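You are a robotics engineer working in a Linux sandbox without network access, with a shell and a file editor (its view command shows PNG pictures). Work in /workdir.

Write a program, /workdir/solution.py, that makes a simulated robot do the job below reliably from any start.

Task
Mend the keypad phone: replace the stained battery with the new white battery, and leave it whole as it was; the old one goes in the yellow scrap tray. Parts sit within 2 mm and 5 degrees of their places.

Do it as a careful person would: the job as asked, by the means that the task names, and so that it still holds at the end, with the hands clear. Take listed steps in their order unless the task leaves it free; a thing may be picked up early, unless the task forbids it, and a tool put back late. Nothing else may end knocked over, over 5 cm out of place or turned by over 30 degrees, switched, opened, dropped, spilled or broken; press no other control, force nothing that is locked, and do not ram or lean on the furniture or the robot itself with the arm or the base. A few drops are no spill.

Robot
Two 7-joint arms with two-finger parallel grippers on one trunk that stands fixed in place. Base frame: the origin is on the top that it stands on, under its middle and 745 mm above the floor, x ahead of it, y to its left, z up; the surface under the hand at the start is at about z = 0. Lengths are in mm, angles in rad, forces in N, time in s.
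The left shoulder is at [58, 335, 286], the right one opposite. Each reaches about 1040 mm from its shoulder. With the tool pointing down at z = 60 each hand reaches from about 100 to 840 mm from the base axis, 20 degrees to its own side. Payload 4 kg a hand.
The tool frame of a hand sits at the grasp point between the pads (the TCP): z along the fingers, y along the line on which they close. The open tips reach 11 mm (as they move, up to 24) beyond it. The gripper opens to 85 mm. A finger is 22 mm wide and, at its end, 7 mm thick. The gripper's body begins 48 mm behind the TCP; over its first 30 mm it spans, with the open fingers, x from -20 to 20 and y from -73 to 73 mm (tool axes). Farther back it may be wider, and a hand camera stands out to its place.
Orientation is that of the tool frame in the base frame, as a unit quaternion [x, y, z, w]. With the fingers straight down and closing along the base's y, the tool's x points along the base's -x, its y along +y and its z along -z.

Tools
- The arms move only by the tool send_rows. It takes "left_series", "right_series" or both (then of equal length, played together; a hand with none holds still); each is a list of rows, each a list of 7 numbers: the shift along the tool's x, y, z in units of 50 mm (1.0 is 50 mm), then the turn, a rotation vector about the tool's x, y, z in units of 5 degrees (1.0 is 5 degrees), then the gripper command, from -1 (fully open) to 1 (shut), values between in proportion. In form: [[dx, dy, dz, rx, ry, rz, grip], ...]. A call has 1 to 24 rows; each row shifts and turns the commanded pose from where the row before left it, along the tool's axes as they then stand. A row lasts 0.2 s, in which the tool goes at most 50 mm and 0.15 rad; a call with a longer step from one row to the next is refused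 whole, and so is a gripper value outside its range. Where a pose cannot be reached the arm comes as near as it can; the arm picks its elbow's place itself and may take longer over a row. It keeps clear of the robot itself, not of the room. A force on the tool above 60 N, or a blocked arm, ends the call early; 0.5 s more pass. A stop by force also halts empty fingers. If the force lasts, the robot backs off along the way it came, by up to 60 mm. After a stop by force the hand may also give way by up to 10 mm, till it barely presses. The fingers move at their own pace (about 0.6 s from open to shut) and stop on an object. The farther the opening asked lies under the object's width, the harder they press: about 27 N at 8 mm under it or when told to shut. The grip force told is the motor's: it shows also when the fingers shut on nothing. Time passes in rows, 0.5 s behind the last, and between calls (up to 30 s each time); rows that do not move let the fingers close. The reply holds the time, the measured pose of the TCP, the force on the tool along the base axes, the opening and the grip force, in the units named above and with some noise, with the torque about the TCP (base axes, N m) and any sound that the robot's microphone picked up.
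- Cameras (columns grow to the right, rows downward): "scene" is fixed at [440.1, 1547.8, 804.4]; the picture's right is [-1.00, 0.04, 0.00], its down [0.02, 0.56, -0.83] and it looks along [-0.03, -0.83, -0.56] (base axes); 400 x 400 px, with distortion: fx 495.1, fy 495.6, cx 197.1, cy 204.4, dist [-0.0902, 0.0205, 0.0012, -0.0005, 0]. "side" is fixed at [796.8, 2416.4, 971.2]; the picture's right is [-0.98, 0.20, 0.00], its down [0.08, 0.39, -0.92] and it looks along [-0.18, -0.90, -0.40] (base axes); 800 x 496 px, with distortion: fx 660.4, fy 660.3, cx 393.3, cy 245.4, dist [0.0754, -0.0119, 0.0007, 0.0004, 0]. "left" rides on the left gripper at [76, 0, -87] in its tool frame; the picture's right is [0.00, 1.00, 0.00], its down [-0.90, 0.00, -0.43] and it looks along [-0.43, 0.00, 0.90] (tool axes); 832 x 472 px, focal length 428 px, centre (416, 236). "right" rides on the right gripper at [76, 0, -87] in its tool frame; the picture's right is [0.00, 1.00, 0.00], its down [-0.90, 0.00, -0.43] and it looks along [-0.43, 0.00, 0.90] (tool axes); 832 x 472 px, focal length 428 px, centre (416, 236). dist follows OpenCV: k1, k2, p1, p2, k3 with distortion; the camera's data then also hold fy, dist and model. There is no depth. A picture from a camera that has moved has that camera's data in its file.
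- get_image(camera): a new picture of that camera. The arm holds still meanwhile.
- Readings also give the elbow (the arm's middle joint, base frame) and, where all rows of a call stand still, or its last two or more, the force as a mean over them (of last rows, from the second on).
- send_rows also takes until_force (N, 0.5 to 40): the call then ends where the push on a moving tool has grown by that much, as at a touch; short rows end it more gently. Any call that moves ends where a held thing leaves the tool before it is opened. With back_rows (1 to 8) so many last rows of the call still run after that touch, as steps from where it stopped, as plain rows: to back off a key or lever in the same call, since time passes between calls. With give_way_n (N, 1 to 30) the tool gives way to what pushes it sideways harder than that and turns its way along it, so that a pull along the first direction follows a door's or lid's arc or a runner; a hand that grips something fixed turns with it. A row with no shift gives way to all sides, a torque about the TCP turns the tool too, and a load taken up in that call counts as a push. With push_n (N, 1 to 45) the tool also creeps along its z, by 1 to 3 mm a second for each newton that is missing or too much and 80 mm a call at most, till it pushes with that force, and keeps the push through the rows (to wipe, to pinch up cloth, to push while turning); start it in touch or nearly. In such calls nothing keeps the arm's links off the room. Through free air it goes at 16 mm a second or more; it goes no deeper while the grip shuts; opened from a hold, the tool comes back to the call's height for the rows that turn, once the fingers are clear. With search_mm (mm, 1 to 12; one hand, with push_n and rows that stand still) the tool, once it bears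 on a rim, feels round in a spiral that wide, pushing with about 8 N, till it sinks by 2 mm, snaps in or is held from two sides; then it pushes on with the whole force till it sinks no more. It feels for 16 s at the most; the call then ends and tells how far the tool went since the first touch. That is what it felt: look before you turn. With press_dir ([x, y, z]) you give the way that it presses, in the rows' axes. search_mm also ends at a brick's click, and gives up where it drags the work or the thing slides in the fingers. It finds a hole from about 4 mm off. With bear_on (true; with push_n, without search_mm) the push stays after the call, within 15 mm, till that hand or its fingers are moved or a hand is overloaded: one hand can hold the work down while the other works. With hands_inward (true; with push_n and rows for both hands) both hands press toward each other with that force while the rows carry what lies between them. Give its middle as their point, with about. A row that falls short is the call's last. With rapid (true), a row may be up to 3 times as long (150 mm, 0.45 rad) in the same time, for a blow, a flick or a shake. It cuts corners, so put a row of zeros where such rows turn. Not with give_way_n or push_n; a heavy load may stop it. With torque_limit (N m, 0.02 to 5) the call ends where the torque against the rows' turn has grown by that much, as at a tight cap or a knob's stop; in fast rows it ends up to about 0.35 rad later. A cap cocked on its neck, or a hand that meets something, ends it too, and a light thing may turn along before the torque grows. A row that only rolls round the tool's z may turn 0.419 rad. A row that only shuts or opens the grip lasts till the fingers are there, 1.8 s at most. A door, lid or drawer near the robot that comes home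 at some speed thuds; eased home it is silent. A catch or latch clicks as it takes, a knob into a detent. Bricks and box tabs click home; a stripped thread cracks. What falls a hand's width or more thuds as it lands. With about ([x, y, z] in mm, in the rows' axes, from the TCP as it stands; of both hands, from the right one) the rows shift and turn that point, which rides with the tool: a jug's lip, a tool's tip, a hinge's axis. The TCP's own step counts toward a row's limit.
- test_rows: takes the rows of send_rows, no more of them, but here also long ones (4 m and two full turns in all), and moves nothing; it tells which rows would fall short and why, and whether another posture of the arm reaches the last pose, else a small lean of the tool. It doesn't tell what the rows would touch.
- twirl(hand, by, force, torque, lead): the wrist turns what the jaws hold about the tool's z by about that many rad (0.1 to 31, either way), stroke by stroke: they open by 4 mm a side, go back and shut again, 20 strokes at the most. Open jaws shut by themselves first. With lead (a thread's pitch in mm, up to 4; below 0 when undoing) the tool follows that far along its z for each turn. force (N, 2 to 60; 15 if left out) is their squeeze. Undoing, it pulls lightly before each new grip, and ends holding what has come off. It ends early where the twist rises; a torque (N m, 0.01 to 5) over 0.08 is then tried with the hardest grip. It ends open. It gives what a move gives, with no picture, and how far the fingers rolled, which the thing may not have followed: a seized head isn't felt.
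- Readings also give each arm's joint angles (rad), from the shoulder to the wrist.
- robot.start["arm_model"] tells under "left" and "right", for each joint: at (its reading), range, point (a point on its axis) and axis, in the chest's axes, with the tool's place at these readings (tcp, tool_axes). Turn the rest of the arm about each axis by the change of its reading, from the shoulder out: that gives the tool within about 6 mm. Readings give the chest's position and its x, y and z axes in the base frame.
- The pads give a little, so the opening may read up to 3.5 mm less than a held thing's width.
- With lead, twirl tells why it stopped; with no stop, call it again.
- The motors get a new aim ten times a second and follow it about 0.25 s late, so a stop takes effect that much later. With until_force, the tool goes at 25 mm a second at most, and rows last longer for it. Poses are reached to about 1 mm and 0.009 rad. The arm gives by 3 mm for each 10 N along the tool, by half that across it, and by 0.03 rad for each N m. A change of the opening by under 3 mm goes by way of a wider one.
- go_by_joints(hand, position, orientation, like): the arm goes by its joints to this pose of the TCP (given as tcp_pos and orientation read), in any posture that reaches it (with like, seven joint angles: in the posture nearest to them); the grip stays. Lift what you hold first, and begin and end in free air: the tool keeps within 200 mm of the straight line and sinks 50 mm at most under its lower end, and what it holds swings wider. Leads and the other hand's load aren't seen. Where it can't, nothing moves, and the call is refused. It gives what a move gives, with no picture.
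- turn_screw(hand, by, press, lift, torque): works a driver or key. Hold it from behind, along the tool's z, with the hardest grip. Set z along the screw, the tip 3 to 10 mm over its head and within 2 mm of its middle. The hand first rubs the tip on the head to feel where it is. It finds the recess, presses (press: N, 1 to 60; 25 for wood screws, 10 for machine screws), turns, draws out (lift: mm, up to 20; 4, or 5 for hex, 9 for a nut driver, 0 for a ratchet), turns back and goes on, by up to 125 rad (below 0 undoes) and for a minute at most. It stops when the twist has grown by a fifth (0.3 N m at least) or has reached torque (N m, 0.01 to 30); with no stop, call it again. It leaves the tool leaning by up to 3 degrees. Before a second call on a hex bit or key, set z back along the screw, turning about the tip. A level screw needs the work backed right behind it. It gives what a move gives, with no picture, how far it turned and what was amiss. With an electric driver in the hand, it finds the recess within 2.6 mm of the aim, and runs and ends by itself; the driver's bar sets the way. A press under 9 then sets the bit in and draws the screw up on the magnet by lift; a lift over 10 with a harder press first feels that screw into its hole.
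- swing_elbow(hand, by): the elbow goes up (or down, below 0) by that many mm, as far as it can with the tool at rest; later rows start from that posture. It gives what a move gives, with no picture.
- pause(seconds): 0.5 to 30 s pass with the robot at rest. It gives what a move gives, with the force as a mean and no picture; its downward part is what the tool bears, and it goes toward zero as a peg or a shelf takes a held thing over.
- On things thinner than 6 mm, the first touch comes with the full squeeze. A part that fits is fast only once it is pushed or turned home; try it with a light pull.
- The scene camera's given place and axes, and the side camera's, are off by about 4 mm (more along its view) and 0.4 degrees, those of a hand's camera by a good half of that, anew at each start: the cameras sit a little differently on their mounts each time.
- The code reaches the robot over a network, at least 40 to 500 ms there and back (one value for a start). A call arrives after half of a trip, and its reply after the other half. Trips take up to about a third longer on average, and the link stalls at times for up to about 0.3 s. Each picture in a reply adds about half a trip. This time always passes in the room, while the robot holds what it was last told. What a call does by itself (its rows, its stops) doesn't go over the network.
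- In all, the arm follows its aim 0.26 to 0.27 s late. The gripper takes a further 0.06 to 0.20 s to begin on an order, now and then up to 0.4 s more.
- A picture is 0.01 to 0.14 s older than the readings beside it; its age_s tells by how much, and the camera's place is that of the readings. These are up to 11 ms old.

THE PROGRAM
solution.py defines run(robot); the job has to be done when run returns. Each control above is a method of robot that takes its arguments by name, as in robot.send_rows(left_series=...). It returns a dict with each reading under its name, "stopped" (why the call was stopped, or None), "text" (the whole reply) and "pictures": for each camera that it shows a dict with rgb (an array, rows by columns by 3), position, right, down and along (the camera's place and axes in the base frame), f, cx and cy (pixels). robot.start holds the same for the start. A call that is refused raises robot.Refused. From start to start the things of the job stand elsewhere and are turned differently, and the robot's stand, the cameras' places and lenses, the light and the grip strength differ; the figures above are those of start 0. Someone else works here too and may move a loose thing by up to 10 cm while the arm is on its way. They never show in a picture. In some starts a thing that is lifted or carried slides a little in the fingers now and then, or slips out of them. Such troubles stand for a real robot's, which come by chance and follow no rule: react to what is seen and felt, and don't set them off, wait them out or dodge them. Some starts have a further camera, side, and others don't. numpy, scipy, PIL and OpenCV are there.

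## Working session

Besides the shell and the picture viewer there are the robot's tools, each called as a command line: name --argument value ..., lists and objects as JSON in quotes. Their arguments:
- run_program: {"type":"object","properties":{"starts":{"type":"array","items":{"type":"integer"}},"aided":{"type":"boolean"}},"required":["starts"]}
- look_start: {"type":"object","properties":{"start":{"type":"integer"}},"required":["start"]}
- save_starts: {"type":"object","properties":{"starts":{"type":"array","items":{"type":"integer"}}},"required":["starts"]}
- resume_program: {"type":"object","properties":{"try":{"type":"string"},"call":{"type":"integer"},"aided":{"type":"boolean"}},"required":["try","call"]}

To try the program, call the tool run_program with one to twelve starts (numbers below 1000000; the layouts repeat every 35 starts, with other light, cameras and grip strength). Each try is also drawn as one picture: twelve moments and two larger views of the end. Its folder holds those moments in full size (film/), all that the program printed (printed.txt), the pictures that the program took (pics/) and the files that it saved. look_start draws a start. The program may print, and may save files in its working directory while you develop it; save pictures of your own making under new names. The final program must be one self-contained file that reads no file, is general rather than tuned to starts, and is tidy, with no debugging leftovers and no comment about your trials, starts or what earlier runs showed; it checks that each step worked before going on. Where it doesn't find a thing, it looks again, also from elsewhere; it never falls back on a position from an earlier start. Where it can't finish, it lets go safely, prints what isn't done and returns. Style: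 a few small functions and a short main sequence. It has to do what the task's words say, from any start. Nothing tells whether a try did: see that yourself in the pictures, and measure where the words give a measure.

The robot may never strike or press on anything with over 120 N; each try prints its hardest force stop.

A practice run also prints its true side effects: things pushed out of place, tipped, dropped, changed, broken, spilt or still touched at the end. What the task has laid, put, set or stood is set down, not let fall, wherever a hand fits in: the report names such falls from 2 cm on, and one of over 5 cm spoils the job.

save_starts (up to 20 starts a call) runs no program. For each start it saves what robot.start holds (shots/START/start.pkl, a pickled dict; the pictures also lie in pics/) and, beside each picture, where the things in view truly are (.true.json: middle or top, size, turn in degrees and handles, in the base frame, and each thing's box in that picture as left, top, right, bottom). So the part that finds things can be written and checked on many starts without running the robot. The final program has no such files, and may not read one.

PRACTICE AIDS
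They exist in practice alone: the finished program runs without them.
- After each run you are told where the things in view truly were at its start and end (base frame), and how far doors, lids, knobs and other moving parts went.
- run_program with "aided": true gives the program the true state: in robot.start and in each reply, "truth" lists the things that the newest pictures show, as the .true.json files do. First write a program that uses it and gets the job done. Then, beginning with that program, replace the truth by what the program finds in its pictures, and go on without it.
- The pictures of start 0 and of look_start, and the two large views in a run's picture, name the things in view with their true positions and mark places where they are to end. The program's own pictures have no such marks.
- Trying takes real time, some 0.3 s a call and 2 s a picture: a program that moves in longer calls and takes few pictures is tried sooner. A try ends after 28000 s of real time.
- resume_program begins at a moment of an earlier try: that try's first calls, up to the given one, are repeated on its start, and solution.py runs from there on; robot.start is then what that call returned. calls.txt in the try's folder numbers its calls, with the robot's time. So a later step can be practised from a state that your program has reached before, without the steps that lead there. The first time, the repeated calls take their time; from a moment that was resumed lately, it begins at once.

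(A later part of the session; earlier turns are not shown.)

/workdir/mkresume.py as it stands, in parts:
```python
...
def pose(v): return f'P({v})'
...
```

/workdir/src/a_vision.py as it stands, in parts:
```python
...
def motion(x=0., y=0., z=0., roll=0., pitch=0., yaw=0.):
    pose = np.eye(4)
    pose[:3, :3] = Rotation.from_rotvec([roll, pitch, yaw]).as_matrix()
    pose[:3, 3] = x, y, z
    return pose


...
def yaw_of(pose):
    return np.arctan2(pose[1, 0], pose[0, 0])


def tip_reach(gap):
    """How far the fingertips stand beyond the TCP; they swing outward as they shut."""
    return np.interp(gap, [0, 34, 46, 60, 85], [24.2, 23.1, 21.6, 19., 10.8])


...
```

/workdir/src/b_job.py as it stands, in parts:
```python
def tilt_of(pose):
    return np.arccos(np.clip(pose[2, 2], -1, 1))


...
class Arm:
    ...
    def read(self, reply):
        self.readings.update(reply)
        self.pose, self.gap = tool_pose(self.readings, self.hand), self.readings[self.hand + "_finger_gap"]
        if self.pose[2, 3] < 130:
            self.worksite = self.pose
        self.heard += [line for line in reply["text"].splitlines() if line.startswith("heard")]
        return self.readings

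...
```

```bash
cd /workdir && cat build.sh && wc -l src/*.py && cat src/b_job.py
```

```text
#!/bin/bash
cd /workdir
if [ "$1" = final ]; then cat src/a_vision.py src/b_job.py > solution.py; else cat src/a_vision.py src/b_job.py src/z_dev.py > solution.py; fi
python3 -c "import ast;ast.parse(open('solution.py').read())" && wc -l solution.py
  273 src/a_vision.py
  556 src/b_job.py
   24 src/y_drop.py
   10 src/y_flip.py
   19 src/y_resume.py
   70 src/z_dev.py
  952 total


def tilt_of(pose):
    return np.arccos(np.clip(pose[2, 2], -1, 1))


def levelled(pose):
    return motion(*pose[:3, 3], yaw=yaw_of(pose))


def raised(pose, by):
    return motion(z=by) @ pose


def upturned(thing, pose):
    """The pose of the thing's other face."""
    return pose @ motion(z=-thing.height, roll=np.pi)


def measure(views, thing, guess):
    """The thing's pose near the guess, or None where the views don't show it there; a level one is preferred."""
    best, least = None, 0
    for start, free, needed in ((levelled(guess), LEVEL, .65), (guess, LOOSE, .65 if views[1:] else .8)):
        for reaches in (NEAR, FAR):
            pose, match = fit(views, thing, start, free, reaches) if least < 1 else (None, 0)
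            if match > max(least, needed) and tilt_of(pose) < .8 and right_way_round(views, thing, pose) is pose:
                best, least = pose, match + .04
    return best if best is not None and np.linalg.norm(between(guess, best)[:2]) < 25 else None


def remeasure(views, thing, pose, leeway):
    """The thing's pose if it is still within leeway of this one; leaning on another thing, it may be half hidden."""
    seen = measure(views, thing, pose)
    if seen is not None and np.linalg.norm(between(pose, seen)[:2]) < leeway:
        return seen
    return (pose if seen is None else seen) if tilt_of(pose) > .08 else None


def showing(views, thing, pose):
    return [view for view in views if view.shows(carry(pose, outline(thing)[0])).mean() > .7]


def confirm(views, thing, guess):
    """The thing's pose near a rough guess if two views show its outline and its marks there, else None."""
    views = showing(views, thing, guess)
    for start in (fit(views, thing, guess, LEVEL)[0], guess) if len(views) > 1 else ():
        pose = measure(views, thing, right_way_round(views, thing, start))
        if pose is None:
            continue
        if not thing.marks or likeness(views, thing, pose) > .7 and likeness(views, thing, pose, True) > .35:
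            return pose
    return None


def recognise(views, thing, middle, radius):
    """The thing's pose within radius of middle and at about its height, or None."""
    for rise in (0, 18, -14):
        for guess in search(views, thing, middle + [0, 0, rise], radius, 4):
            pose = confirm(views, thing, guess)
            if pose is not None and -22 < pose[2, 3] - middle[2] < 35:
                return pose
    return None


def recognise_either_face(views, thing, middle, radius):
    """As recognise, for a thing that may also lie upside down."""
    back = back_of(thing)
    pose = recognise(views, back, middle, radius) if thing.marks else None
    if pose is not None:
        plain = [view for view in showing(views, back, pose) if np.percentile(abs(fine_print(view, back, pose, -4)), 99.5) < .1]
        if len(plain) > 1 and fit(plain, back, pose, FLAT, (1,))[1] > .85:
            return upturned(thing, pose)
    return recognise(views, thing, middle, radius)


def calibrate(views, things, poses):
    """The hand camera's offset from its given place, and the things' poses, from views taken all round."""
    mount = np.eye(4)
    for reach in (8, 4, 2, 1, 1):
        marks = [[edges(view, thing, pose, reach) for view in views] for thing, pose in zip(things, poses)]

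        def moved(change):
            return (motion(*change[:3], *change[3:6] * .01),
                    [pose @ motion(*c[:3], yaw=c[3] * .02) for pose, c in zip(poses, change[6:].reshape(-1, 4))])

        def residuals(change):
            offset, tried = moved(change)
            return np.concatenate([misses(view, pose, mark, offset) for pose, seen in zip(tried, marks)
                                   for view, mark in zip(views, seen)] + [.1 * change])

        change = least_squares(residuals, np.zeros(6 + 4 * len(things)), loss="cauchy", f_scale=reach / 2, ftol=1e-4).x
        offset, poses = moved(change)
        mount = mount @ offset
        for view in views:
            view.camera = view.camera @ offset
    return mount, poses


def free_spot(views, holder, shoulder):
    """A pose on the bare table, beside the holder, with room for the cover and the fingers."""
    step, radius = 2, 300
    frame = raised(holder, -HOLDER.height)
    x, y = np.meshgrid(*[np.arange(-radius, radius + 1, step)] * 2)
    beside = (np.maximum(abs(x) - HOLDER.length / 2, abs(y) - HOLDER.width / 2) // 15 == 1)
    bare = np.zeros(x.shape, bool)
    for view in views:
        plan = np.log(view.plan(view.rgb, frame, radius, step) + 5)
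        off = plan - np.median(plan[beside], 0)
        relief = cv2.morphologyEx(plan.mean(2), cv2.MORPH_GRADIENT, np.ones((3, 3)))
        plain = (np.ptp(off, axis=2) < .22) & (abs(off.mean(2)) < .5) & (relief < .12)
        _, patches = cv2.connectedComponents(plain.astype(np.uint8), connectivity=4)
        bare |= plain & (patches == np.bincount(patches[beside & plain], minlength=1).argmax())
    room = step * cv2.distanceTransform(np.pad(bare, 1).astype(np.uint8), cv2.DIST_L2, 5)[1:-1, 1:-1]
    room = cv2.erode(room, np.ones((1, 31)))
    inward = carry(np.linalg.inv(frame), shoulder[None])[0]
    worth = np.minimum(room, 70) - .05 * np.hypot(x, y) - .03 * np.hypot(x - inward[0], y - inward[1])
    best = worth.argmax()
    if room.flat[best] < 38:
        raise Unfinished("found no free place on the table for the cover")
    return frame @ motion(x.flat[best], y.flat[best], COVER.height)


# ---------------------------------------------------------------- moving

BAY = motion(-9, 0, -1.5)       # the battery's top in the frame of the closed cover
OVERVIEW = 320                  # TCP height at which the hand clears everything on the bench
WRIST = 310                     # from the TCP to the wrist
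FOLDED, STRETCHED = 255, 715    # the least and the most from shoulder to wrist
GRIP_DEPTH = 5                  # fingertips under a gripped thing's top
SQUEEZE = 12                    # opening asked under a thing's width, for the full grip
NUDGES = [(0, 0)] * 3 + [(.8, 0), (-.8, 0), (0, .8), (0, -.8), (1.5, 0), (-1.5, 0), (0, 0)]


class Unfinished(Exception):
    """A step that could not be done."""


class Arm:
    """One arm with its gripper and camera."""

    def __init__(self, robot, hand):
        self.robot, self.hand = robot, hand
        self.shoulder = np.add(robot.start["chest position"], robot.start["arm_model"][hand]["point"][1])
        self.mount, self.opening, self.heard, self.readings = np.eye(4), 85, [], {}
        self.read(robot.start)
        self.aim = self.pose

    def read(self, reply):
        self.readings.update(reply)
        self.pose, self.gap = tool_pose(self.readings, self.hand), self.readings[self.hand + "_finger_gap"]
        if self.pose[2, 3] < 130:
            self.worksite = self.pose
        self.heard += [line for line in reply["text"].splitlines() if line.startswith("heard")]
        return self.readings

    def look(self):
        return View(self.read(self.robot.get_image(camera=self.hand)), self.hand, self.mount)

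    def send(self, steps, **options):
        rows = [[*map(float, step / ([50] * 3 + [np.radians(5)] * 3)), 1 - 2 * self.opening / 85] for step in steps]
        return self.read(self.robot.send_rows(**{self.hand + "_series": rows}, **options))["stopped"]

    def open_to(self, opening):
        self.opening = opening
        if self.send([np.zeros(6)]):
            self.aim = self.pose

    def holds(self, thing):
        return self.opening == thing.width - SQUEEZE and abs(self.gap - thing.width) < 4

    def distance(self, goal):
        return np.abs(between(goal, self.pose)[:3]).max()

    def outward(self, place):
        return np.arctan2(*(place - self.shoulder)[1::-1])

    def stretch(self, pose):
        return np.linalg.norm(pose[:3, 3] - WRIST * pose[:3, 2] - self.shoulder)

    def attitude(self, pose):
        """Place, swing away from pointing down, and heading, which the wrist keeps within half a turn of outward."""
        swing = np.cross([0, 0, -1], pose[:3, 2]) / np.sinc(1 - tilt_of(pose) / np.pi)
        outward = self.outward(pose[:3, 3])
        heading = yaw_of(motion(0, 0, 0, *-swing) @ pose) - outward
        return np.r_[pose[:3, 3], swing[:2], outward + (heading + np.pi) % (2 * np.pi) - np.pi]

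    def path(self, goal, pace):
        start, end = self.attitude(self.aim), self.attitude(goal)
        shift, swing, turn = map(np.linalg.norm, np.split(end - start, [3, 5]))
        count = int(max(shift / pace, (swing + turn) / .14)) + 1
        return [pointing_down(motion(*stage[:5]) @ motion(yaw=stage[5])) for stage in np.linspace(start, end, count + 1)]

    def move(self, goal, pace=35, **options):
        """Go straight to the goal at pace mm a row, or as near as the arm can; False if it was stopped on the way."""
        path = self.path(goal, pace)
        for first in range(0, len(path) - 1, 24):
            part = path[first:first + 25]
            stopped = self.send([between(a, b) for a, b in zip(part, part[1:])], **options)
            if stopped or np.linalg.norm(between(part[-1], self.pose) * [1, 1, 1, 150, 150, 150]) > 8:
                self.aim = self.pose
                return not stopped
        # The joints stick a little; after a slow move, the next one makes up half of what is left.
        self.aim = goal @ motion(*between(goal, self.pose) / 2) if pace < 5 else goal
        return True

    def travel(self, goal, pace=35):
        """Go to the goal with the level part of the way at the greater of the two heights."""
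        rise = goal[2, 3] - self.aim[2, 3]
        corner = raised(self.aim, rise) if rise > 0 else raised(goal, -rise)
        return (abs(rise) < 3 or self.move(corner, pace)) and self.move(goal, pace)

    def feel(self, goal, force=3, pace=1.5):
        """Creep to the goal; False if something was touched first."""
        return self.move(goal, pace, until_force=force)

    def settle(self, goal):
        for _ in range(5):
            if self.distance(goal) < .7 or not self.feel(goal, 5):
                break


def pointing_down(pose, pitch=0.):
    """The tool pose at this place with its camera toward the pose's x; pitch leans the wrist away from it."""
    return pose @ motion(pitch=-pitch) @ motion(roll=np.pi)


def grip_pose(arm, thing, pose, lean=None):
    """Where the tool grips the thing's long sides; if no lean is given, it leans as far as it must to reach."""
    if lean is not None:
        tips = motion(-np.clip(20 * lean, -8, 8), 0, 11 * np.sin(abs(lean)) - GRIP_DEPTH)
        return pointing_down(pose @ tips, lean) @ motion(z=-tip_reach(thing.width))
    grips = [grip_pose(arm, thing, pose, np.radians(lean)) for lean in sorted(range(-40, 41, 2), key=abs)]
    return min(grips, key=lambda grip: max(0, FOLDED - arm.stretch(grip), arm.stretch(raised(grip, 50)) - STRETCHED))


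# ---------------------------------------------------------------- the job

class Job:
    """The repair, with what is known of the bench so far."""

    def __init__(self, robot):
        views = [View(robot.start, camera) for camera in robot.start["pictures"]]
        self.guess = search(views, COVER, (450, 0, 38), 900, 12)[0]
        self.arm, self.idle = (Arm(robot, hand) for hand in (("left", "right") if self.guess[1, 3] > 0 else ("right", "left")))
        x, y, z = self.idle.shoulder - self.idle.pose[:3, 3]
        self.out_of_the_way = motion(x / 3, y / 3, z + 100) @ self.idle.pose

    def viewpoints(self, middle, close):
        """Tool poses to look from: close over the middle if asked, then high and round about it."""
        arm = self.arm
        frame = motion(*middle[:2], yaw=arm.outward(middle))
        poses = [pointing_down(frame @ motion(z=170, yaw=turn), .05) for turn in (-.8, .8, 0) if close]
        for ahead, aside in ((-60, 0), (40, 0), (-10, 90), (-10, -90), (-160, 90), (-160, -90), (130, 90), (130, -90)):
            poses.append(pointing_down(frame @ motion(ahead, aside, OVERVIEW), .35))
        for pose in poses:
            while arm.stretch(pose) > STRETCHED:
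                pose = motion(*.05 * (arm.shoulder - pose[:3, 3])[:2]) @ pose
            yield pose

    def find(self, thing, middle, radius, close=False):
        views = []
        for viewpoint in self.viewpoints(middle, close):
            self.arm.travel(viewpoint)
            views = views[-2:] + [self.arm.look()]
            pose = (recognise_either_face if close else recognise)(views, thing, middle, radius) if len(views) > 1 else None
            if pose is not None:
                return pose
        raise Unfinished(f"could not find the {thing.name}")

    def find_again(self, thing, last_place):
        return self.find(thing, np.r_[last_place[:2, 3], self.table + max(thing.height, 20)], 180, True)

    def overview(self):
        views = []
        for ahead in (100, 40, -30, -100):
            self.arm.travel(pointing_down(self.holder @ motion(ahead, 0, OVERVIEW - self.holder[2, 3]), .35))
            views.append(self.arm.look())
        return views

    def survey(self):
        """Find the phone, the tray and the new battery, and true up the hand camera on the phone."""
        arm, middle = self.arm, self.guess[:3, 3]
        arm.move(raised(arm.aim, max(0, OVERVIEW - arm.aim[2, 3])))
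        for _ in range(3):
            cover = levelled(self.find(COVER, middle, 350))
            views = []
            for height, turn, pitch in ((120, 0, .4), (85, .9, 0), (85, -.9, 0), (70, 0, -.25), (60, 0, .1)):
                arm.travel(pointing_down(cover @ motion(z=height, yaw=turn), pitch))
                views.append(arm.look())
            mount, poses = calibrate(views, (COVER, HOLDER), (cover, raised(cover, -25)))
            if fit(views, COVER, poses[0], FLAT, (1,))[1] > .7 and np.abs(mount[:3, 3]).max() < 12:
                break
        else:
            raise Unfinished("could not measure the phone")
        arm.mount = arm.mount @ mount
        self.cover, self.holder = poses
        self.cover_seat = np.linalg.inv(self.holder) @ self.cover
        self.table = self.holder[2, 3] - HOLDER.height
        views = self.overview()
        self.spot = free_spot(views, self.holder, arm.shoulder)
        self.tray, self.new = (self.sight(views, thing, height) for thing, height in ((TRAY, 28), (NEW, 19)))
        self.rest = self.new

    def sight(self, views, thing, height):
        middle = np.r_[self.holder[:2, 3], self.table + height]
        pose = recognise(views, thing, middle, 400)
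        return self.find(thing, middle, 450) if pose is None else pose

    def locate(self, thing, guess):
        pose = measure([self.arm.look()], thing, guess)
        return self.find_again(thing, guess) if pose is None else pose

    def close_in(self, thing, pose, lean):
        """Bring the open fingers round the thing, looking on the way; its pose, or None if it isn't there."""
        arm, views = self.arm, []
        arm.travel(grip_pose(arm, thing, pose @ motion(z=50), lean))
        for height, pace, leeway in ((14, 4.5, 25), (0, 2.5, 3)):
            views.append(arm.look())
            pose = remeasure(views, thing, pose, leeway)
            if pose is None:
                return None
            if not arm.feel(grip_pose(arm, thing, pose @ motion(z=height), lean), 4, pace):
                break
        arm.settle(grip_pose(arm, thing, pose, lean))
        view = arm.look()
        self.print = fine_print(view, thing, pose)
        return None if remeasure([view], thing, pose, 3) is None else pose

    def lift(self, thing, pose):
        """Lift the gripped thing just over the phone's height; its pose in the tool's frame, or None if it slips out."""
        arm = self.arm
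        held = np.linalg.inv(arm.pose) @ pose
        arm.feel(raised(arm.aim, 7), 20, 2)
        arm.move(raised(arm.aim, max(3, self.carry_height(thing) - (arm.aim @ held)[2, 3])), 12)
        return held if arm.holds(thing) else None

    def drag_clear(self, thing, pose):
        """Slide a hemmed-in thing to where the fingers fit beside it, with the shut fingertips on its top."""
        arm = self.arm
        others = [(HOLDER, self.holder), (TRAY, self.tray), (REST, self.rest), (COVER, self.cover)]
        body = carry(pose, outline(back_of(thing))[0])
        fingers = carry(pose, np.array([[x, side * (thing.width / 2 + 14), 0] for x in (-12, 12) for side in (-1, 1)]))

        def room(points):
            return min((abs(carry(np.linalg.inv(place), points)[:, :2]) - [other.length / 2, other.width / 2]).max(1).min()
                       for other, place in others if other.name != thing.name)

        def worth(shift):
            on_the_way = min(room(body + share * shift) for share in (.25, .5, .75, 1))
            return min(room(fingers + shift), 14) + 2 * min(on_the_way - min(room(body), 0), 0) - .03 * np.linalg.norm(shift)

        ways = np.radians(np.arange(0, 360, 15)) + yaw_of(pose)
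        shift = max((far * np.array([np.cos(way), np.sin(way), 0]) for way in ways for far in (15, 30, 45, 60)), key=worth)
        tips = grip_pose(arm, thing, levelled(pose)) @ motion(z=tip_reach(thing.width) - tip_reach(0) - GRIP_DEPTH)
        arm.travel(raised(tips, 20))
        arm.open_to(0)
        if not arm.feel(raised(tips, -10), 3, 2.5):
            arm.move(motion(*shift) @ arm.aim, 2.5, push_n=4)
            arm.aim = arm.pose
        arm.move(raised(arm.aim, 30), 10)

    def pick(self, thing, pose, lean=None):
        """Take the thing; its pose in the tool's frame, or None.

        Where the fingers meet something beside it they close in on it, and failing that drag it clear for the next try.
        """
        arm = self.arm
        arm.open_to(thing.width + 14)
        pose = self.close_in(thing, pose, lean)
        if pose is None:
            return None
        grip = grip_pose(arm, thing, pose, lean)
        for play in (7, 2):
            if arm.distance(grip) > 2:
                arm.open_to(thing.width + play)
                arm.settle(grip)
        if arm.distance(grip) < 3:
            arm.open_to(thing.width - SQUEEZE)
            if arm.holds(thing):
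                return self.lift(thing, pose)
        self.drag_clear(thing, pose)
        return None

    def carry_height(self, thing):
        return (self.holder @ self.cover_seat)[2, 3] + 9 + thing.height

    def bring(self, thing, held, place):
        """Carry the held thing to over the place; False if it was lost on the way."""
        goal = raised(place, self.carry_height(thing) - place[2, 3]) @ np.linalg.inv(held)
        for _ in range(2):
            if self.arm.holds(thing) and self.arm.travel(goal, 20):
                break
        return self.arm.holds(thing)

    def set_down(self, thing, goal):
        """Lower the tool toward the goal till the thing bears on something, and let go."""
        arm = self.arm
        if arm.aim[2, 3] < goal[2, 3] + 10 or arm.feel(raised(goal, 7), 3, 4.5):
            arm.feel(raised(goal, -8))
        self.let_go(thing)

    def let_go(self, thing):
        self.arm.open_to(thing.width + 12)
        self.arm.move(raised(self.arm.aim, 40), 15)

    def find_holder(self):
        """Look for the holder anew, and take over its place if it has been moved."""
        pose = levelled(self.find(HOLDER, self.holder[:3, 3], 180))
        pose = min(pose, pose @ motion(yaw=np.pi), key=lambda way: abs(between(self.holder, way)[5]))
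        if np.linalg.norm(between(self.holder, pose)[[0, 1, 5]] * [1, 1, 50]) > 1.5:
            self.holder = raised(pose, self.holder[2, 3] - pose[2, 3])

    def holder_stands(self, view):
        pose, match = fit([view], HOLDER, self.holder, FLAT, NEAR)
        return match > .45 and np.linalg.norm(between(self.holder, pose)[[0, 1, 5]] * [1, 1, 150]) < 2.5

    def in_hand(self, view, thing, held):
        """The held thing's pose in the tool's frame as the view shows it, since it may have slid."""
        guess = view.tool @ held
        pose = measure([view], thing, guess) if thing is COVER else follow(view, thing, guess, self.print)
        return held if pose is None else np.linalg.inv(view.tool) @ pose

    def insert(self, thing, held, seat):
        """Lower the held thing into its seat (a pose in the holder's frame), press it home and let go; True if it sits."""
        arm, sunk = self.arm, False
        if not self.bring(thing, held, self.holder @ seat):
            return False
        if not self.holder_stands(arm.look()):
            self.find_holder()
            self.bring(thing, held, self.holder @ seat)
        for nudge in NUDGES:
            view = arm.look()
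            if not arm.holds(thing):
                return False
            held = self.in_hand(view, thing, held)
            goal = self.holder @ seat @ motion(*nudge) @ np.linalg.inv(held)
            arm.feel(raised(goal, 10), 3, 2.5) and arm.feel(raised(goal, 7.5)) and arm.feel(raised(goal, -2), 3, 1)
            sunk = arm.pose[2, 3] - goal[2, 3] < 3.4
            if sunk:
                arm.feel(raised(goal, -7), 12, 1)
                break
            arm.move(raised(arm.aim, 6), 2)
        if arm.holds(thing):
            self.set_down(thing, arm.aim)
        if not sunk:
            self.find_holder()
            return False
        return self.is_seated(thing, self.holder @ seat)

    def is_seated(self, thing, seat):
        pose = measure([self.arm.look()], thing, seat)
        if pose is None:
            return False
        off = between(seat, pose)
        return np.linalg.norm(off[:2]) < 1.8 and off[2] < 1.8 and np.linalg.norm(off[3:]) < .04

    def lay(self, thing, held, place):
        if self.bring(thing, held, place):
            self.set_down(thing, place @ np.linalg.inv(held))
            return True
        return False

    def turn_over(self, thing, pose):
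        """Right a part that lies upside down: stand it on end in the cover's place, past upright, and let it tip over."""
        arm, back = self.arm, back_of(thing)
        spot = self.spot if thing is COVER else raised(self.cover, thing.height)
        # The wrist leans across the arm's reach, on the side away from the phone.
        outward = arm.outward(self.spot[:3, 3])
        side = np.sign(np.sin(outward - arm.outward(self.holder[:3, 3])))
        spot = motion(*spot[:3, 3], yaw=outward - side * np.pi / 2)
        self.idle.move(self.out_of_the_way)
        held = self.pick(back, upturned(thing, pose))
        if held is not None and self.lay(back, held, spot):
            held = self.pick(back, spot, np.radians(60))
            if held is not None:
                foot = spot @ motion(thing.length / 2 - 9, 0, -thing.height, yaw=np.pi)
                goal = foot @ motion(pitch=np.radians(110)) @ motion(-thing.length / 2) @ np.linalg.inv(held)
                arm.travel(raised(goal, 25), 20)
                self.set_down(back, goal)

    def transfer(self, thing, pose, put):
        """Pick the thing and put it, anew from wherever it ends up, till put says that it is in place."""
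        for _ in range(12):
            upside_down = pose[2, 2] < 0
            if upside_down and thing is not OLD:
                self.turn_over(thing, pose)
            else:
                held = self.pick(back_of(thing), upturned(thing, pose)) if upside_down else self.pick(thing, pose)
                if held is not None and put(held):
                    return
            pose = self.find_again(thing, self.arm.worksite)
        raise Unfinished(f"could not put the {thing.name} in its place")

    def lay_cover_aside(self, held):
        if not self.lay(COVER, held, self.spot):
            return False
        self.cover = self.locate(COVER, self.spot)
        return self.cover[2, 3] < self.table + COVER.height + 4

    def over_tray(self, held):
        """The old battery's pose on the tray's floor, once the hand has carried it there and seen the tray."""
        for _ in range(4):
            place = motion(*self.tray[:2, 3], self.table + 4 + OLD.height, yaw=yaw_of(self.arm.aim @ held))
            if not self.bring(OLD, held, place):
                return None
            seen, match = fit([self.arm.look()], TRAY, self.tray, FLAT)
            if match > .5 and np.linalg.norm(between(self.tray, seen)[:2]) < 8:
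                return place
            self.tray = levelled(self.find_again(TRAY, self.tray))
        raise Unfinished("could not bring the stained battery over the tray")

    def scrap_old(self, held):
        place = self.over_tray(held)
        if place is None:
            battery = self.find_again(OLD, self.arm.worksite)
        else:
            self.set_down(OLD, place @ np.linalg.inv(held))
            battery = self.locate(OLD, place)
        self.tray = levelled(self.locate(TRAY, self.tray))
        x, y, z = between(self.tray, battery)[:3]
        return abs(x) < TRAY.length / 2 and abs(y) < TRAY.width / 2 and z < -10

    def fit_new(self, held):
        return self.insert(NEW, held, self.cover_seat @ BAY)

    def fit_cover(self, held):
        self.arm.heard.clear()
        seated = self.insert(COVER, held, self.cover_seat)
        latch = [sound for sound in self.arm.heard if "snap" in sound or "pop" in sound]
        return seated and bool(latch) and latch[-1].rfind("snap") > latch[-1].rfind("pop")

    def withdraw(self):
        """Set down whatever is still held and take the hand clear."""
        arm = self.arm
        for thing in (COVER, NEW):
            if arm.holds(thing):
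                self.set_down(thing, raised(arm.aim, 25 - arm.aim[2, 3]))
        arm.move(raised(arm.aim, max(0, 180 - arm.aim[2, 3])))
        arm.open_to(85)


def run(robot):
    job = Job(robot)
    steps = [("find the phone and the parts", job.survey),
             ("take the cover off", lambda: job.transfer(COVER, job.cover, job.lay_cover_aside)),
             ("put the stained battery in the tray",
              lambda: job.transfer(OLD, job.holder @ job.cover_seat @ BAY, job.scrap_old)),
             ("fit the white battery", lambda: job.transfer(NEW, job.new, job.fit_new)),
             ("snap the cover on", lambda: job.transfer(COVER, job.cover, job.fit_cover))]
    try:
        while steps:
            steps[0][1]()
            print("done:", steps.pop(0)[0])
    except (Unfinished, robot.Refused) as reason:
        print(f"stopped: {reason}; not done: " + ", ".join(name for name, _ in steps))
    job.withdraw()
```

```bash
cd /workdir && cat src/a_vision.py && cat src/y_drop.py && cat scan.py && cat lg.sh
```

```text
"""Change the keypad phone's battery: cover off, old battery into the tray, new battery in, cover on.

Lengths are in mm, angles in rad, poses are 4 x 4 matrices in the base frame. A thing's pose has its
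origin in the middle of its top face, z up and x toward its marked end (the lens, the contacts).
"""
from collections import namedtuple

import cv2
import numpy as np
from scipy.optimize import least_squares
from scipy.spatial.transform import Rotation

BLACK, GREY, WHITE, GOLD, BROWN = (30, 30, 30), (110, 110, 110), (200, 200, 200), (180, 145, 60), (60, 42, 28)

# Marks on a thing's face: middle (x, y), half sizes, shape and colour.
OVAL, BOX = 2, 20
LENS = [(40, 0, 4.9, 4.9, OVAL, WHITE), (40, 0, 3.3, 3.3, OVAL, BLACK)]
CONTACTS = [(22, 0, 4, 17, BOX, BLACK)] + [(24.5, y, 1.5, 1.3, BOX, GOLD) for y in (-13, -9, -5)]
STAINS = [(-12.8, 4.8, 10.5, 9.3, OVAL, BROWN), (-2.3, 8.3, 6, 5.3, OVAL, BROWN), (-12.7, 3, 3.7, 3, OVAL, (105, 135, 115))]

# tints: mixes of red, green and blue in which the thing is brighter than what it may lie on
# band: the length of the black band at a battery's contacts
Thing = namedtuple("Thing", "name length width height corner colour tints marks band", defaults=((), 0))
COVER = Thing("cover", 106, 46, 7, 8, (160, 45, 40), [(1, -1, 0)], LENS)
HOLDER = Thing("holder", 170, 90, 13, 8, BLACK, [(-.33, -.33, -.33)])
REST = Thing("battery rest", 84, 60, 13, 5, (55, 85, 115), [(-1, 0, 1)])
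TRAY = Thing("tray", 110, 130, 28, 10, (170, 135, 25), [(0, 1, -1)])
NEW = Thing("white battery", 52, 34, 6, 1, WHITE, [(.4, .3, .3)], CONTACTS, 8)
OLD = Thing("stained battery", 52, 34, 6, 1, (115, 100, 68), [(0, 1, 0), (0, 1, -1), (0, -1, 1)], CONTACTS + STAINS, 8)

# Which of a pose's x, y, z, roll, pitch and yaw a fit may change.
FLAT, LEVEL, HELD, LOOSE = [0, 1, 5], [0, 1, 2, 5], [0, 1, 2, 4, 5], [0, 1, 2, 3, 4, 5]
# How far from the guess a fit looks for edges, round by round.
NEAR, FAR = (4, 2, 1), (8, 4, 2, 1)
GRAIN = .4      # the size of a cell in a picture of a thing's print


def back_of(thing):
    """The plain face that shows when the thing lies upside down."""
    return thing._replace(marks=(), band=0)


# ---------------------------------------------------------------- geometry

def motion(x=0., y=0., z=0., roll=0., pitch=0., yaw=0.):
    pose = np.eye(4)
    pose[:3, :3] = Rotation.from_rotvec([roll, pitch, yaw]).as_matrix()
    pose[:3, 3] = x, y, z
    return pose


def between(a, b):
    """Shift and rotation vector that lead from pose a to pose b, in a's axes."""
    step = np.linalg.inv(a) @ b
    return np.r_[step[:3, 3], Rotation.from_matrix(step[:3, :3]).as_rotvec()]


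def carry(pose, points):
    return points @ pose[:3, :3].T + pose[:3, 3]


def yaw_of(pose):
    return np.arctan2(pose[1, 0], pose[0, 0])


def tip_reach(gap):
    """How far the fingertips stand beyond the TCP; they swing outward as they shut."""
    return np.interp(gap, [0, 34, 46, 60, 85], [24.2, 23.1, 21.6, 19., 10.8])


def tool_pose(reply, hand):
    turn = Rotation.from_quat(reply[hand + "_orientation"]).as_rotvec()
    return motion(*reply[hand + "_tcp_pos"], *turn)


# ---------------------------------------------------------------- seeing

class View:
    """One picture, white-balanced and free of distortion, with the place of its camera."""

    def __init__(self, reply, camera, mount=np.eye(4)):
        picture = reply["pictures"][camera]
        self.lens = np.array([[picture["f"], 0, picture["cx"]],
                              [0, picture.get("fy", picture["f"]), picture["cy"]], [0, 0, 1.]])
        rgb = np.array(picture["rgb"], np.float32)
        if "dist" in picture:
            rgb = cv2.undistort(rgb, self.lens, np.array(picture["dist"], float))
        some = rgb[::4, ::4].reshape(-1, 3) + 1
        grey = some[(some.min(1) > .55 * some.max(1)) & (some.mean(1) > np.median(some))]
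        self.rgb = cv2.GaussianBlur(rgb, (0, 0), .7) * (128 / np.median(grey, 0))
        self.camera = np.eye(4)
        self.camera[:3] = np.transpose([picture[key] for key in ("right", "down", "along", "position")])
        self.camera = self.camera @ mount
        if camera in ("left", "right"):
            self.tool, self.gap = tool_pose(reply, camera), reply[camera + "_finger_gap"]

    def project(self, points, mount=np.eye(4)):
        rays = carry(np.linalg.inv(self.camera @ mount), points) @ self.lens.T
        return rays[:, :2] / rays[:, 2:]

    def colours(self, pixels):
        return cv2.remap(self.rgb, np.float32(pixels), None, cv2.INTER_CUBIC, borderMode=cv2.BORDER_REPLICATE)

    def shows(self, points):
        """Which points lie in a hand camera's picture and not behind the fingers."""
        eye, ends = np.split(carry(np.linalg.inv(self.tool), np.vstack([self.camera[:3, 3], points])), [1])
        x, y, z = (eye + np.linspace(.1, 1, 60)[:, None, None] * (ends - eye)).T
        hidden = ((abs(x) < 13) & (abs(y) > self.gap / 2 - 2) & (z < tip_reach(self.gap) + 1)).any(1)
        pixels = self.project(points)
        return ~hidden & (pixels > 3).all(1) & (pixels < np.array(self.rgb.shape[1::-1]) - 4).all(1)

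    def plan(self, image, frame, radius, step):
        """The image seen from above, as it falls on the frame's xy plane; columns are x, rows y."""
        grid = np.array([[step, 0, -radius], [0, step, -radius], [0, 0, 0], [0, 0, 1.]])
        warp = self.lens @ (np.linalg.inv(self.camera) @ frame @ grid)[:3]
        cells = np.arange(int(2 * radius / step) + 1)
        plan = cv2.warpPerspective(image, warp, (len(cells),) * 2, flags=cv2.WARP_INVERSE_MAP | cv2.INTER_LINEAR)
        plan[np.add.outer(warp[2, 1] * cells, warp[2, 0] * cells) + warp[2, 2] < 1] = 0
        return plan


def outline(thing):
    """Points round the thing's tinted face, their outward normals and the depth of the wall below each."""
    back, front = -thing.length / 2, thing.length / 2 - thing.band
    radius, side = thing.corner, thing.width / 2 - thing.corner
    centres = np.array([[front - radius, side], [back + radius, side], [back + radius, -side], [front - radius, -side]])
    marks = []
    for i in range(4):
        marks += [(*centres[i], (i + t) * np.pi / 2) for t in np.linspace(0, 1, radius // 2 + 2)[1:-1]]
        count = int(np.linalg.norm(centres[i] - centres[(i + 1) % 4]) * 10 / thing.width ** .8)
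        marks += [(*p, (i + 1) * np.pi / 2) for p in np.linspace(centres[i], centres[(i + 1) % 4], count // 2 + 2)[1:-1]]
    x, y, angle = np.transpose(marks)
    normals = np.c_[np.cos(angle), np.sin(angle), 0 * angle]
    points = np.c_[x, y, 0 * x] + radius * normals
    walls = np.where((normals[:, 0] > .9) & (thing.band > 0), 0., thing.height)
    if thing.marks is LENS:
        x, y, radius = LENS[0][:3]
        angle = np.linspace(0, 2 * np.pi, 20, endpoint=False)
        ring = np.c_[np.cos(angle), np.sin(angle), 0 * angle]
        points = np.vstack([points, ring * radius + [x, y, 0]])
        normals, walls = np.vstack([normals, -ring]), np.r_[walls, 0 * angle]
    return points, normals, walls


def edges(view, thing, pose, reach):
    """Find the tint's steepest fall within reach (mm) of each visible outline point.

    Returns the points, the pixels found for them, the directions searched and each find's
    tolerance in pixels, which is wide where a wall shows and infinite where there is no edge.
    """
    points, normals, walls = outline(thing)
    eye = carry(np.linalg.inv(pose), view.camera[None, :3, 3])
    tops = view.project(carry(pose, points))
    points[:, 2] -= walls * (((eye - points) * normals).sum(1) > 0)
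    pixels = view.project(carry(pose, points))
    along = view.project(carry(pose, points + np.cross([0, 0, 1], normals))) - pixels
    scale = np.linalg.norm(along, axis=1, keepdims=True)
    across = along[:, ::-1] * [-1, 1] / scale
    span = max(3, reach * np.median(scale))
    offsets = np.arange(-span, span + .1, .25)
    samples = pixels[:, None] + offsets[:, None] * across[:, None]
    slope = cv2.GaussianBlur(4 * np.gradient(view.colours(samples), axis=1), (9, 1), 2)
    fall = (-slope @ np.transpose(thing.tints)).max(2)
    peak = np.argmax(fall * (1 - .5 * (offsets / span) ** 2), 1)
    crest = np.clip(fall - .6 * fall[np.arange(len(peak)), peak, None], 1e-9, None) * (abs(offsets - offsets[peak, None]) < 2)
    found = pixels + (crest @ offsets / crest.sum(1))[:, None] * across
    tolerance = np.where(fall.max(1) > 2.5, 1 + abs(((tops - pixels) * across).sum(1)), np.inf)
    seen = view.shows(carry(pose, points))
    return points[seen], found[seen], across[seen], tolerance[seen]


def misses(view, pose, marks, mount=np.eye(4)):
    points, found, across, tolerance = marks
    return ((view.project(carry(pose, points), mount) - found) * across).sum(1) / tolerance


def fit(views, thing, pose, free, reaches=FAR):
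    """Lay the thing's outline on its edges; returns the pose and the share of the outline that matches."""
    for reach in reaches:
        marks = [edges(view, thing, pose, reach) for view in views]
        if min(len(mark[0]) for mark in marks) < 20:
            return pose, 0.

        def moved(change):
            return pose @ motion(*(change @ np.eye(6)[free] * [1, 1, 1, .02, .02, .02]))

        def residuals(change):
            return np.concatenate([misses(v, moved(change), m) for v, m in zip(views, marks)] + [.1 * change])

        pose = moved(least_squares(residuals, np.zeros(len(free)), loss="cauchy", f_scale=reach / 2, ftol=1e-4).x)
    return pose, min(np.mean((abs(misses(v, pose, m)) < 1) & np.isfinite(m[3])) for v, m in zip(views, marks))


def painted(thing, step, margin):
    """A grid (x, y) over the thing's face and a margin round it, and the colours that belong there."""
    counts = (round((size / 2 + margin) / step) for size in (thing.length, thing.width))
    x, y = np.meshgrid(*(step * np.arange(-count, count + 1) for count in counts))
    face = np.where(((abs(x) < thing.length / 2) & (abs(y) < thing.width / 2))[..., None], thing.colour, GREY)
    for mark_x, mark_y, half_x, half_y, shape, colour in thing.marks:
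        face[((x - mark_x) / half_x) ** shape + ((y - mark_y) / half_y) ** shape < 1] = colour
    return x, y, np.float32(face)


def likeness(views, thing, pose, marks_only=False):
    """How well what the views show at this pose correlates with the thing's face."""
    x, y, face = painted(thing, 1, -1)
    used = (face != thing.colour).any(2) | (not marks_only)
    points = carry(pose, np.dstack([x, y, 0 * x])[used])
    seen = np.mean([view.colours(view.project(points)[None]) for view in views], 0)
    return np.corrcoef(face[used].ravel(), seen.ravel())[0, 1]


def right_way_round(views, thing, pose):
    """The pose, or the one turned half round on the same face, whichever has the marks where they show."""
    ways = [pose, pose @ motion(-thing.band, yaw=np.pi)]
    return max(ways, key=lambda way: likeness(views, thing, way, True)) if thing.marks else pose


def fine_print(view, thing, pose, margin=0):
    """The fine detail that the view shows on the thing's face and a margin round it, free of shadows."""
    x, y, _ = painted(thing, GRAIN, margin - 1)
    pixels = view.project(carry(pose, np.dstack([x, y, 0 * x]).reshape(-1, 3))).reshape(*x.shape, 2)
    shade = np.log(view.colours(pixels).clip(0).mean(2) + 20)
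    return shade - cv2.GaussianBlur(shade, (0, 0), 3)


def follow(view, thing, guess, known):
    """The pose near the guess at which the view shows the held thing's known print, or None."""
    def peak(pose, margin):
        scores = cv2.matchTemplate(fine_print(view, thing, pose, margin), known, cv2.TM_CCOEFF_NORMED)
        _, score, _, cell = cv2.minMaxLoc(scores)
        return score, pose @ motion(*np.multiply(cell, GRAIN) - margin)

    starts = [guess @ motion(z=z, pitch=pitch) for z in (-3, 0) for pitch in np.linspace(-.4, .4, 9)]
    _, pose = max((peak(start, 12) for start in starts), key=lambda find: find[0])
    probes = np.eye(6)[HELD] * [.2, .2, .2, .005, .005, .005]
    for _ in range(12):
        slopes = [fine_print(view, thing, pose @ motion(*probe)) - fine_print(view, thing, pose @ motion(*-probe))
                  for probe in probes]
        parts = np.reshape(slopes + [fine_print(view, thing, pose)], (len(probes) + 1, -1))
        *step, gain = np.linalg.lstsq(parts.T, known.ravel(), rcond=None)[0]
        pose = pose @ motion(*2 * np.array(step) @ probes / max(gain, .3))
    return pose if peak(pose, 0)[0] > .75 else None


def search(views, thing, middle, radius, slack):
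    """Level poses within radius of middle where two of the views look like the thing: the best, and the best elsewhere.

    Of the dull holder with its shiny clamps only the rim counts. The stained battery may be lighter
    or darker than its ground, so only its print counts, or its back's outline either way.
    """
    def telling(plan):
        return 30 * np.tanh((plan - cv2.GaussianBlur(plan, (0, 0), 1.5)) / 3) if thing is HOLDER else plan

    step, tint = max(thing.width / 20, radius / 250), np.float32(thing.tints[0 if thing.marks else -1])
    template = telling(painted(thing, step, -1 if thing is OLD else 3 * step)[2] @ tint)
    template = (template - template.mean()) / template.std() / template.size
    images, finds = [view.rgb @ tint - np.median(view.rgb @ tint) for view in views], []
    for yaw in np.radians(np.arange(0, 360 if thing.band else 180, 6)):
        frame, scores = motion(*middle, yaw=yaw), []
        for view, image in zip(views, images):
            plan = telling(view.plan(image, frame, radius, step))
            mean, square = (cv2.blur(plan ** n, template.shape[::-1], borderType=cv2.BORDER_CONSTANT) for n in (1, 2))
            score = cv2.filter2D(plan, -1, template, borderType=cv2.BORDER_CONSTANT) / np.sqrt(abs(square - mean ** 2) + 100)
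            score = abs(score) if thing == back_of(OLD) else score
            scores.append(.2 * score + .8 * cv2.dilate(score, np.ones((2 * round(slack / step) + 1,) * 2)))
        score = np.sort(scores, 0)[-2:].sum(0)
        for _ in range(2):
            _, peak, _, cell = cv2.minMaxLoc(score)
            finds.append((peak, frame @ motion(*np.multiply(cell, step) - radius)))
            cv2.circle(score, cell, round(thing.width / step), -2, cv2.FILLED)
    poses = [pose for _, pose in sorted(finds, key=lambda find: -find[0])]
    return poses[0], next(pose for pose in poses if np.linalg.norm((pose - poses[0])[:2, 3]) > .9 * thing.width)


# ---- practice harness: lets go of each part once, somewhere on its carry
_rng = np.random.default_rng(int(_tm.time() * 1000) % 2**31)
_bring, _transfer = Job.bring, Job.transfer
def _transfer2(self, thing, pose, put):
    self.drop_next = True
    return _transfer(self, thing, pose, put)
def _bring2(self, thing, held, place):
    if self.drop_next:
        self.drop_next = False
        arm = self.arm
        goal = raised(place, self.carry_height(thing) - place[2, 3]) @ np.linalg.inv(held)
        path = arm.path(goal, 20)
        steps = [between(a, b) for a, b in zip(path, path[1:])][:24]
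        k = int(_rng.integers(0, max(1, len(steps) - 1)))
        steps = steps[:k + 3]
        rows = [[*map(float, s / ([50] * 3 + [np.radians(5)] * 3)), 1 - 2 * (arm.opening if i < k else thing.width + 8) / 85] for i, s in enumerate(steps)]
        r = arm.read(arm.robot.send_rows(**{arm.hand + "_series": rows})); _N['call'] += 1
        arm.aim = arm.pose
        arm.open_to(arm.opening)
        _log('     DROPPED', thing.name, k, len(path) - 1)
    return _bring(self, thing, held, place)
Job.bring, Job.transfer = _bring2, _transfer2
import sys, glob, re
for d in sorted(glob.glob(f'runs/{sys.argv[1]}_start*'), key=lambda d: int(d.split('start')[1])):
    L = open(d+'/log.txt').read().split('\n'); out = []; last = ''; fa = False; n = 0
    for l in L:
        m = re.match(r'\s+(\d+) ', l)
        if m: n = m[1]
        if 'find_again' in l and not fa: out.append(f'{n}:AGAIN')
        if m: fa = 'find_again' in l
        if 'left the tool' in l: out.append(f'{n}:LOST')
        if 'stopped' in l and 'TOUCH' not in l and 'left the tool' not in l: out.append(f'{n}:' + l[l.find('stopped'):][:90])
        if 'TOUCH' in l and ('close_in' in l or 'feel<pick' in l): out.append(f'{n}:TOUCH-pick')
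        if 'heard' in l:
            h = re.findall(r"heard: ([^']*)", l)
            if h not in (['pop'], ['snap']): out.append(f'{n}:{h}')
        if 'short' in l: out.append(f'{n}:short')
        if 'INHAND' in l:
            a, b = [[float(x) for x in g.split()] for g in re.findall(r'\[(.*?)\]', l)]
            big = max(abs(x-y) for x, y in zip(a, b)) > 1.6
            out.append(f"{n}:in-{l.split()[1][0]}" + (f"(slid {[round(x-y,1) for x,y in zip(a,b)]})" if big else ''))
        if 'DROPPED' in l: out.append(f'{n}:DROP-' + l.split()[1][0])
        if 'open_to<drag_clear' in l and 'gap 0' in l: out.append(f'{n}:DRAG')
        if 'FOUND' in l and abs(float(l.split('[')[1].split()[3])) > 90: out.append(f'{n}:UPSIDEDOWN-' + l.split()[1][0])
        if 'let_go<set_down<turn_over' in l and 'open_to' in l: out.append(f'{n}:TIPPED')
        if 'SEATED' in l and 'False' in l: out.append(f'{n}:NOTSEATED')
        if l.startswith('done'): out.append('|')
    print(d.split('start')[1], ' '.join(out), f'[{n}]')
#!/bin/bash
# lg.sh RUN FROM TO
awk '/FIT/{last=$0; next} {if(last!=""){print last; last=""}; print}' runs/$1/log.txt | awk -v a=$2 -v b=$3 '/^  [0-9]/{n=$1} n>=a&&n<=b' | cut -c1-${4:-175}
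```

```bash
cd /workdir && python3 - <<'E'
import re
a=open('src/a_vision.py').read(); b=open('src/b_job.py').read()
geo='''def tilt_of(pose):
    return np.arccos(np.clip(pose[2, 2], -1, 1))


def levelled(pose):
    return motion(*pose[:3, 3], yaw=yaw_of(pose))


def raised(pose, by):
    return motion(z=by) @ pose


def upturned(thing, pose):
    """The pose of the thing's other face."""
    return pose @ motion(z=-thing.height, roll=np.pi)


'''
assert geo in b
b=b.replace(geo,'')
a=a.replace('def tip_reach(gap):',geo+'def tip_reach(gap):')
b=b.replace('''        self.read(robot.start)
        self.aim = self.pose
''','''        self.read(robot.start)
        self.aim = self.worksite = self.pose
''')
open('src/a_vision.py','w').write(a); open('src/b_job.py','w').write(b)
E
./build.sh final; awk 'length>122{print FILENAME": "FNR": "length": "$0}' solution.py; sed -n 280,296p solution.py; cat src/z_dev.py
```

```text
829 solution.py
solution.py: 19: 124: STAINS = [(-12.8, 4.8, 10.5, 9.3, OVAL, BROWN), (-2.3, 8.3, 6, 5.3, OVAL, BROWN), (-12.7, 3, 3.7, 3, OVAL, (105, 135, 115))]
solution.py: 182: 126:     crest = np.clip(fall - .6 * fall[np.arange(len(peak)), peak, None], 1e-9, None) * (abs(offsets - offsets[peak, None]) < 2)
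solution.py: 281: 125:             score = cv2.filter2D(plan, -1, template, borderType=cv2.BORDER_CONSTANT) / np.sqrt(abs(square - mean ** 2) + 100)
solution.py: 343: 128:         plain = [view for view in showing(views, back, pose) if np.percentile(abs(fine_print(view, back, pose, -4)), 99.5) < .1]
solution.py: 517: 127:         self.arm, self.idle = (Arm(robot, hand) for hand in (("left", "right") if self.guess[1, 3] > 0 else ("right", "left")))
solution.py: 538: 124:             pose = (recognise_either_face if close else recognise)(views, thing, middle, radius) if len(views) > 1 else None
solution.py: 618: 123:             return min((abs(carry(np.linalg.inv(place), points)[:, :2]) - [other.length / 2, other.width / 2]).max(1).min()
solution.py: 623: 125:             return min(room(fingers + shift), 14) + 2 * min(on_the_way - min(room(body), 0), 0) - .03 * np.linalg.norm(shift)
solution.py: 626: 123:         shift = max((far * np.array([np.cos(way), np.sin(way), 0]) for way in ways for far in (15, 30, 45, 60)), key=worth)
solution.py: 697: 123:         """Lower the held thing into its seat (a pose in the holder's frame), press it home and let go; True if it sits."""
            mean, square = (cv2.blur(plan ** n, template.shape[::-1], borderType=cv2.BORDER_CONSTANT) for n in (1, 2))
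            score = cv2.filter2D(plan, -1, template, borderType=cv2.BORDER_CONSTANT) / np.sqrt(abs(square - mean ** 2) + 100)
            score = abs(score) if thing == back_of(OLD) else score
            scores.append(.2 * score + .8 * cv2.dilate(score, np.ones((2 * round(slack / step) + 1,) * 2)))
        score = np.sort(scores, 0)[-2:].sum(0)
        for _ in range(2):
            _, peak, _, cell = cv2.minMaxLoc(score)
            finds.append((peak, frame @ motion(*np.multiply(cell, step) - radius)))
            cv2.circle(score, cell, round(thing.width / step), -2, cv2.FILLED)
    poses = [pose for _, pose in sorted(finds, key=lambda find: -find[0])]
    return poses[0], next(pose for pose in poses if np.linalg.norm((pose - poses[0])[:2, 3]) > .9 * thing.width)


def measure(views, thing, guess):
    """The thing's pose near the guess, or None where the views don't show it there; a level one is preferred."""
    best, least = None, 0
    for start, free, needed in ((levelled(guess), LEVEL, .65), (guess, LOOSE, .65 if views[1:] else .8)):


# ================= development logging (not part of the final program)
import pickle as _pk, time as _tm, traceback as _tb, sys as _sys, re as _re
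np.set_printoptions(precision=2, suppress=True, linewidth=220)
_LOG = open('log.txt', 'w', buffering=1)
_print = print
def _log(*a):
    _print(*a, file=_LOG)
def print(*a):
    _log(*a)
    if not str(a[0]).startswith('done'): _print(*a)
def _show(p):
    return None if p is None else np.r_[p[:3,3], np.degrees(Rotation.from_matrix(p[:3,:3]).as_euler('xyz'))]
def _s(p):
    return '[' + ' '.join(f'{x:.2f}' for x in _show(p)) + ']'
_N = {'call': 0, 'truth': {}}
_NAMES = {'cover':'red battery cover','holder':'iron phone holder','tray':'scrap tray','white battery':'white battery','stained battery':'stained battery','battery in the tray':'stained battery'}
def _tr(thing):
    t = _N['truth'].get(_NAMES[thing.name])
    return '' if t is None else f"TRUE {t['centre']} {t.get('yaw')} {t.get('tilt')}"
_read = Arm.read
def _read2(self, reply):
    r = _read(self, reply)
    self.last = dict(r)
    for t in reply.get('truth') or []:
        if 'centre' in t: _N['truth'][t['name']] = t
    return r
Arm.read = _read2
def _who():
    return '<'.join(f.name for f in _tb.extract_stack()[::-1] if not f.name.startswith('_') and f.name not in ('<lambda>','run','transfer','<genexpr>','<module>','main','move'))[:48]
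_send = Arm.send
def _send2(self, steps, **o):
    r = _send(self, steps, **o); _N['call'] += 1
    ex = [_re.sub(r'\(\w+ hand\): the force on the tool changed.*', 'TOUCH', l)[:130] for l in self.last['text'].split('\n') if not l.startswith(('left','right','chest','time','stops so far'))]
    p = _show(self.pose); p[3] = (p[3] + 360) % 360 - 180
    _log(f"  {_N['call']} t{self.last['time']} {_who()} n{len(steps)}", ' '.join(f'{x:.1f}' for x in p), 'f', round(float(np.linalg.norm(self.last[self.hand+'_contact_force']))), 'gap', self.gap, ex or '')
    return r
Arm.send = _send2
_look = Arm.look
def _look2(self):
    v = _look(self); _N['call'] += 1; v.n = _N['call']
    r = self.last
    _pk.dump({'reply': {k: r[k] for k in r if k != 'pictures'}, 'pic': {k: x for k, x in r['pictures'][self.hand].items() if k != 'rgb'}, 'mount': self.mount, 'hand': self.hand, 'who': _who()}, open(f"v{_N['call']:03d}.pkl", 'wb'))
    _log(f"  {_N['call']} LOOK {_who()}", r['text'] if r['text'] != 'taken' else '')
    return v
Arm.look = _look2
_fit = fit
def fit(views, thing, pose, free, *a):
    p, m = _fit(views, thing, pose, free, *a)
    _log(f"     FIT {thing.name} {[getattr(v,'n',0) for v in views]} free{len(free)} match {m:.2f}", _s(p), _tr(thing))
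    return p, m
_cal = calibrate
def calibrate(*a):
    m, ps = _cal(*a); _log('     CAL', _s(m), [_s(p) for p in ps]); return m, ps
_spot = free_spot
def free_spot(v, h, s):
    p = _spot(v, h, s); _log('     SPOT', _s(p), between(h, p)[:2]); return p
_inh = Job.in_hand
def _inh2(self, view, thing, held):
    h = _inh(self, view, thing, held); _log('     INHAND', thing.name, _s(h @ motion(roll=np.pi)), 'was', _s(held @ motion(roll=np.pi))); return h
Job.in_hand = _inh2
_seat = Job.is_seated
def _seat2(self, thing, seat):
    r = _seat(self, thing, seat); _log('     SEATED', thing.name, r, _s(seat)); return r
Job.is_seated = _seat2
_again = Job.find_again
def _again2(self, thing, w):
    p = _again(self, thing, w); _log('     FOUND', thing.name, _s(p), _tr(thing)); return p
Job.find_again = _again2
```

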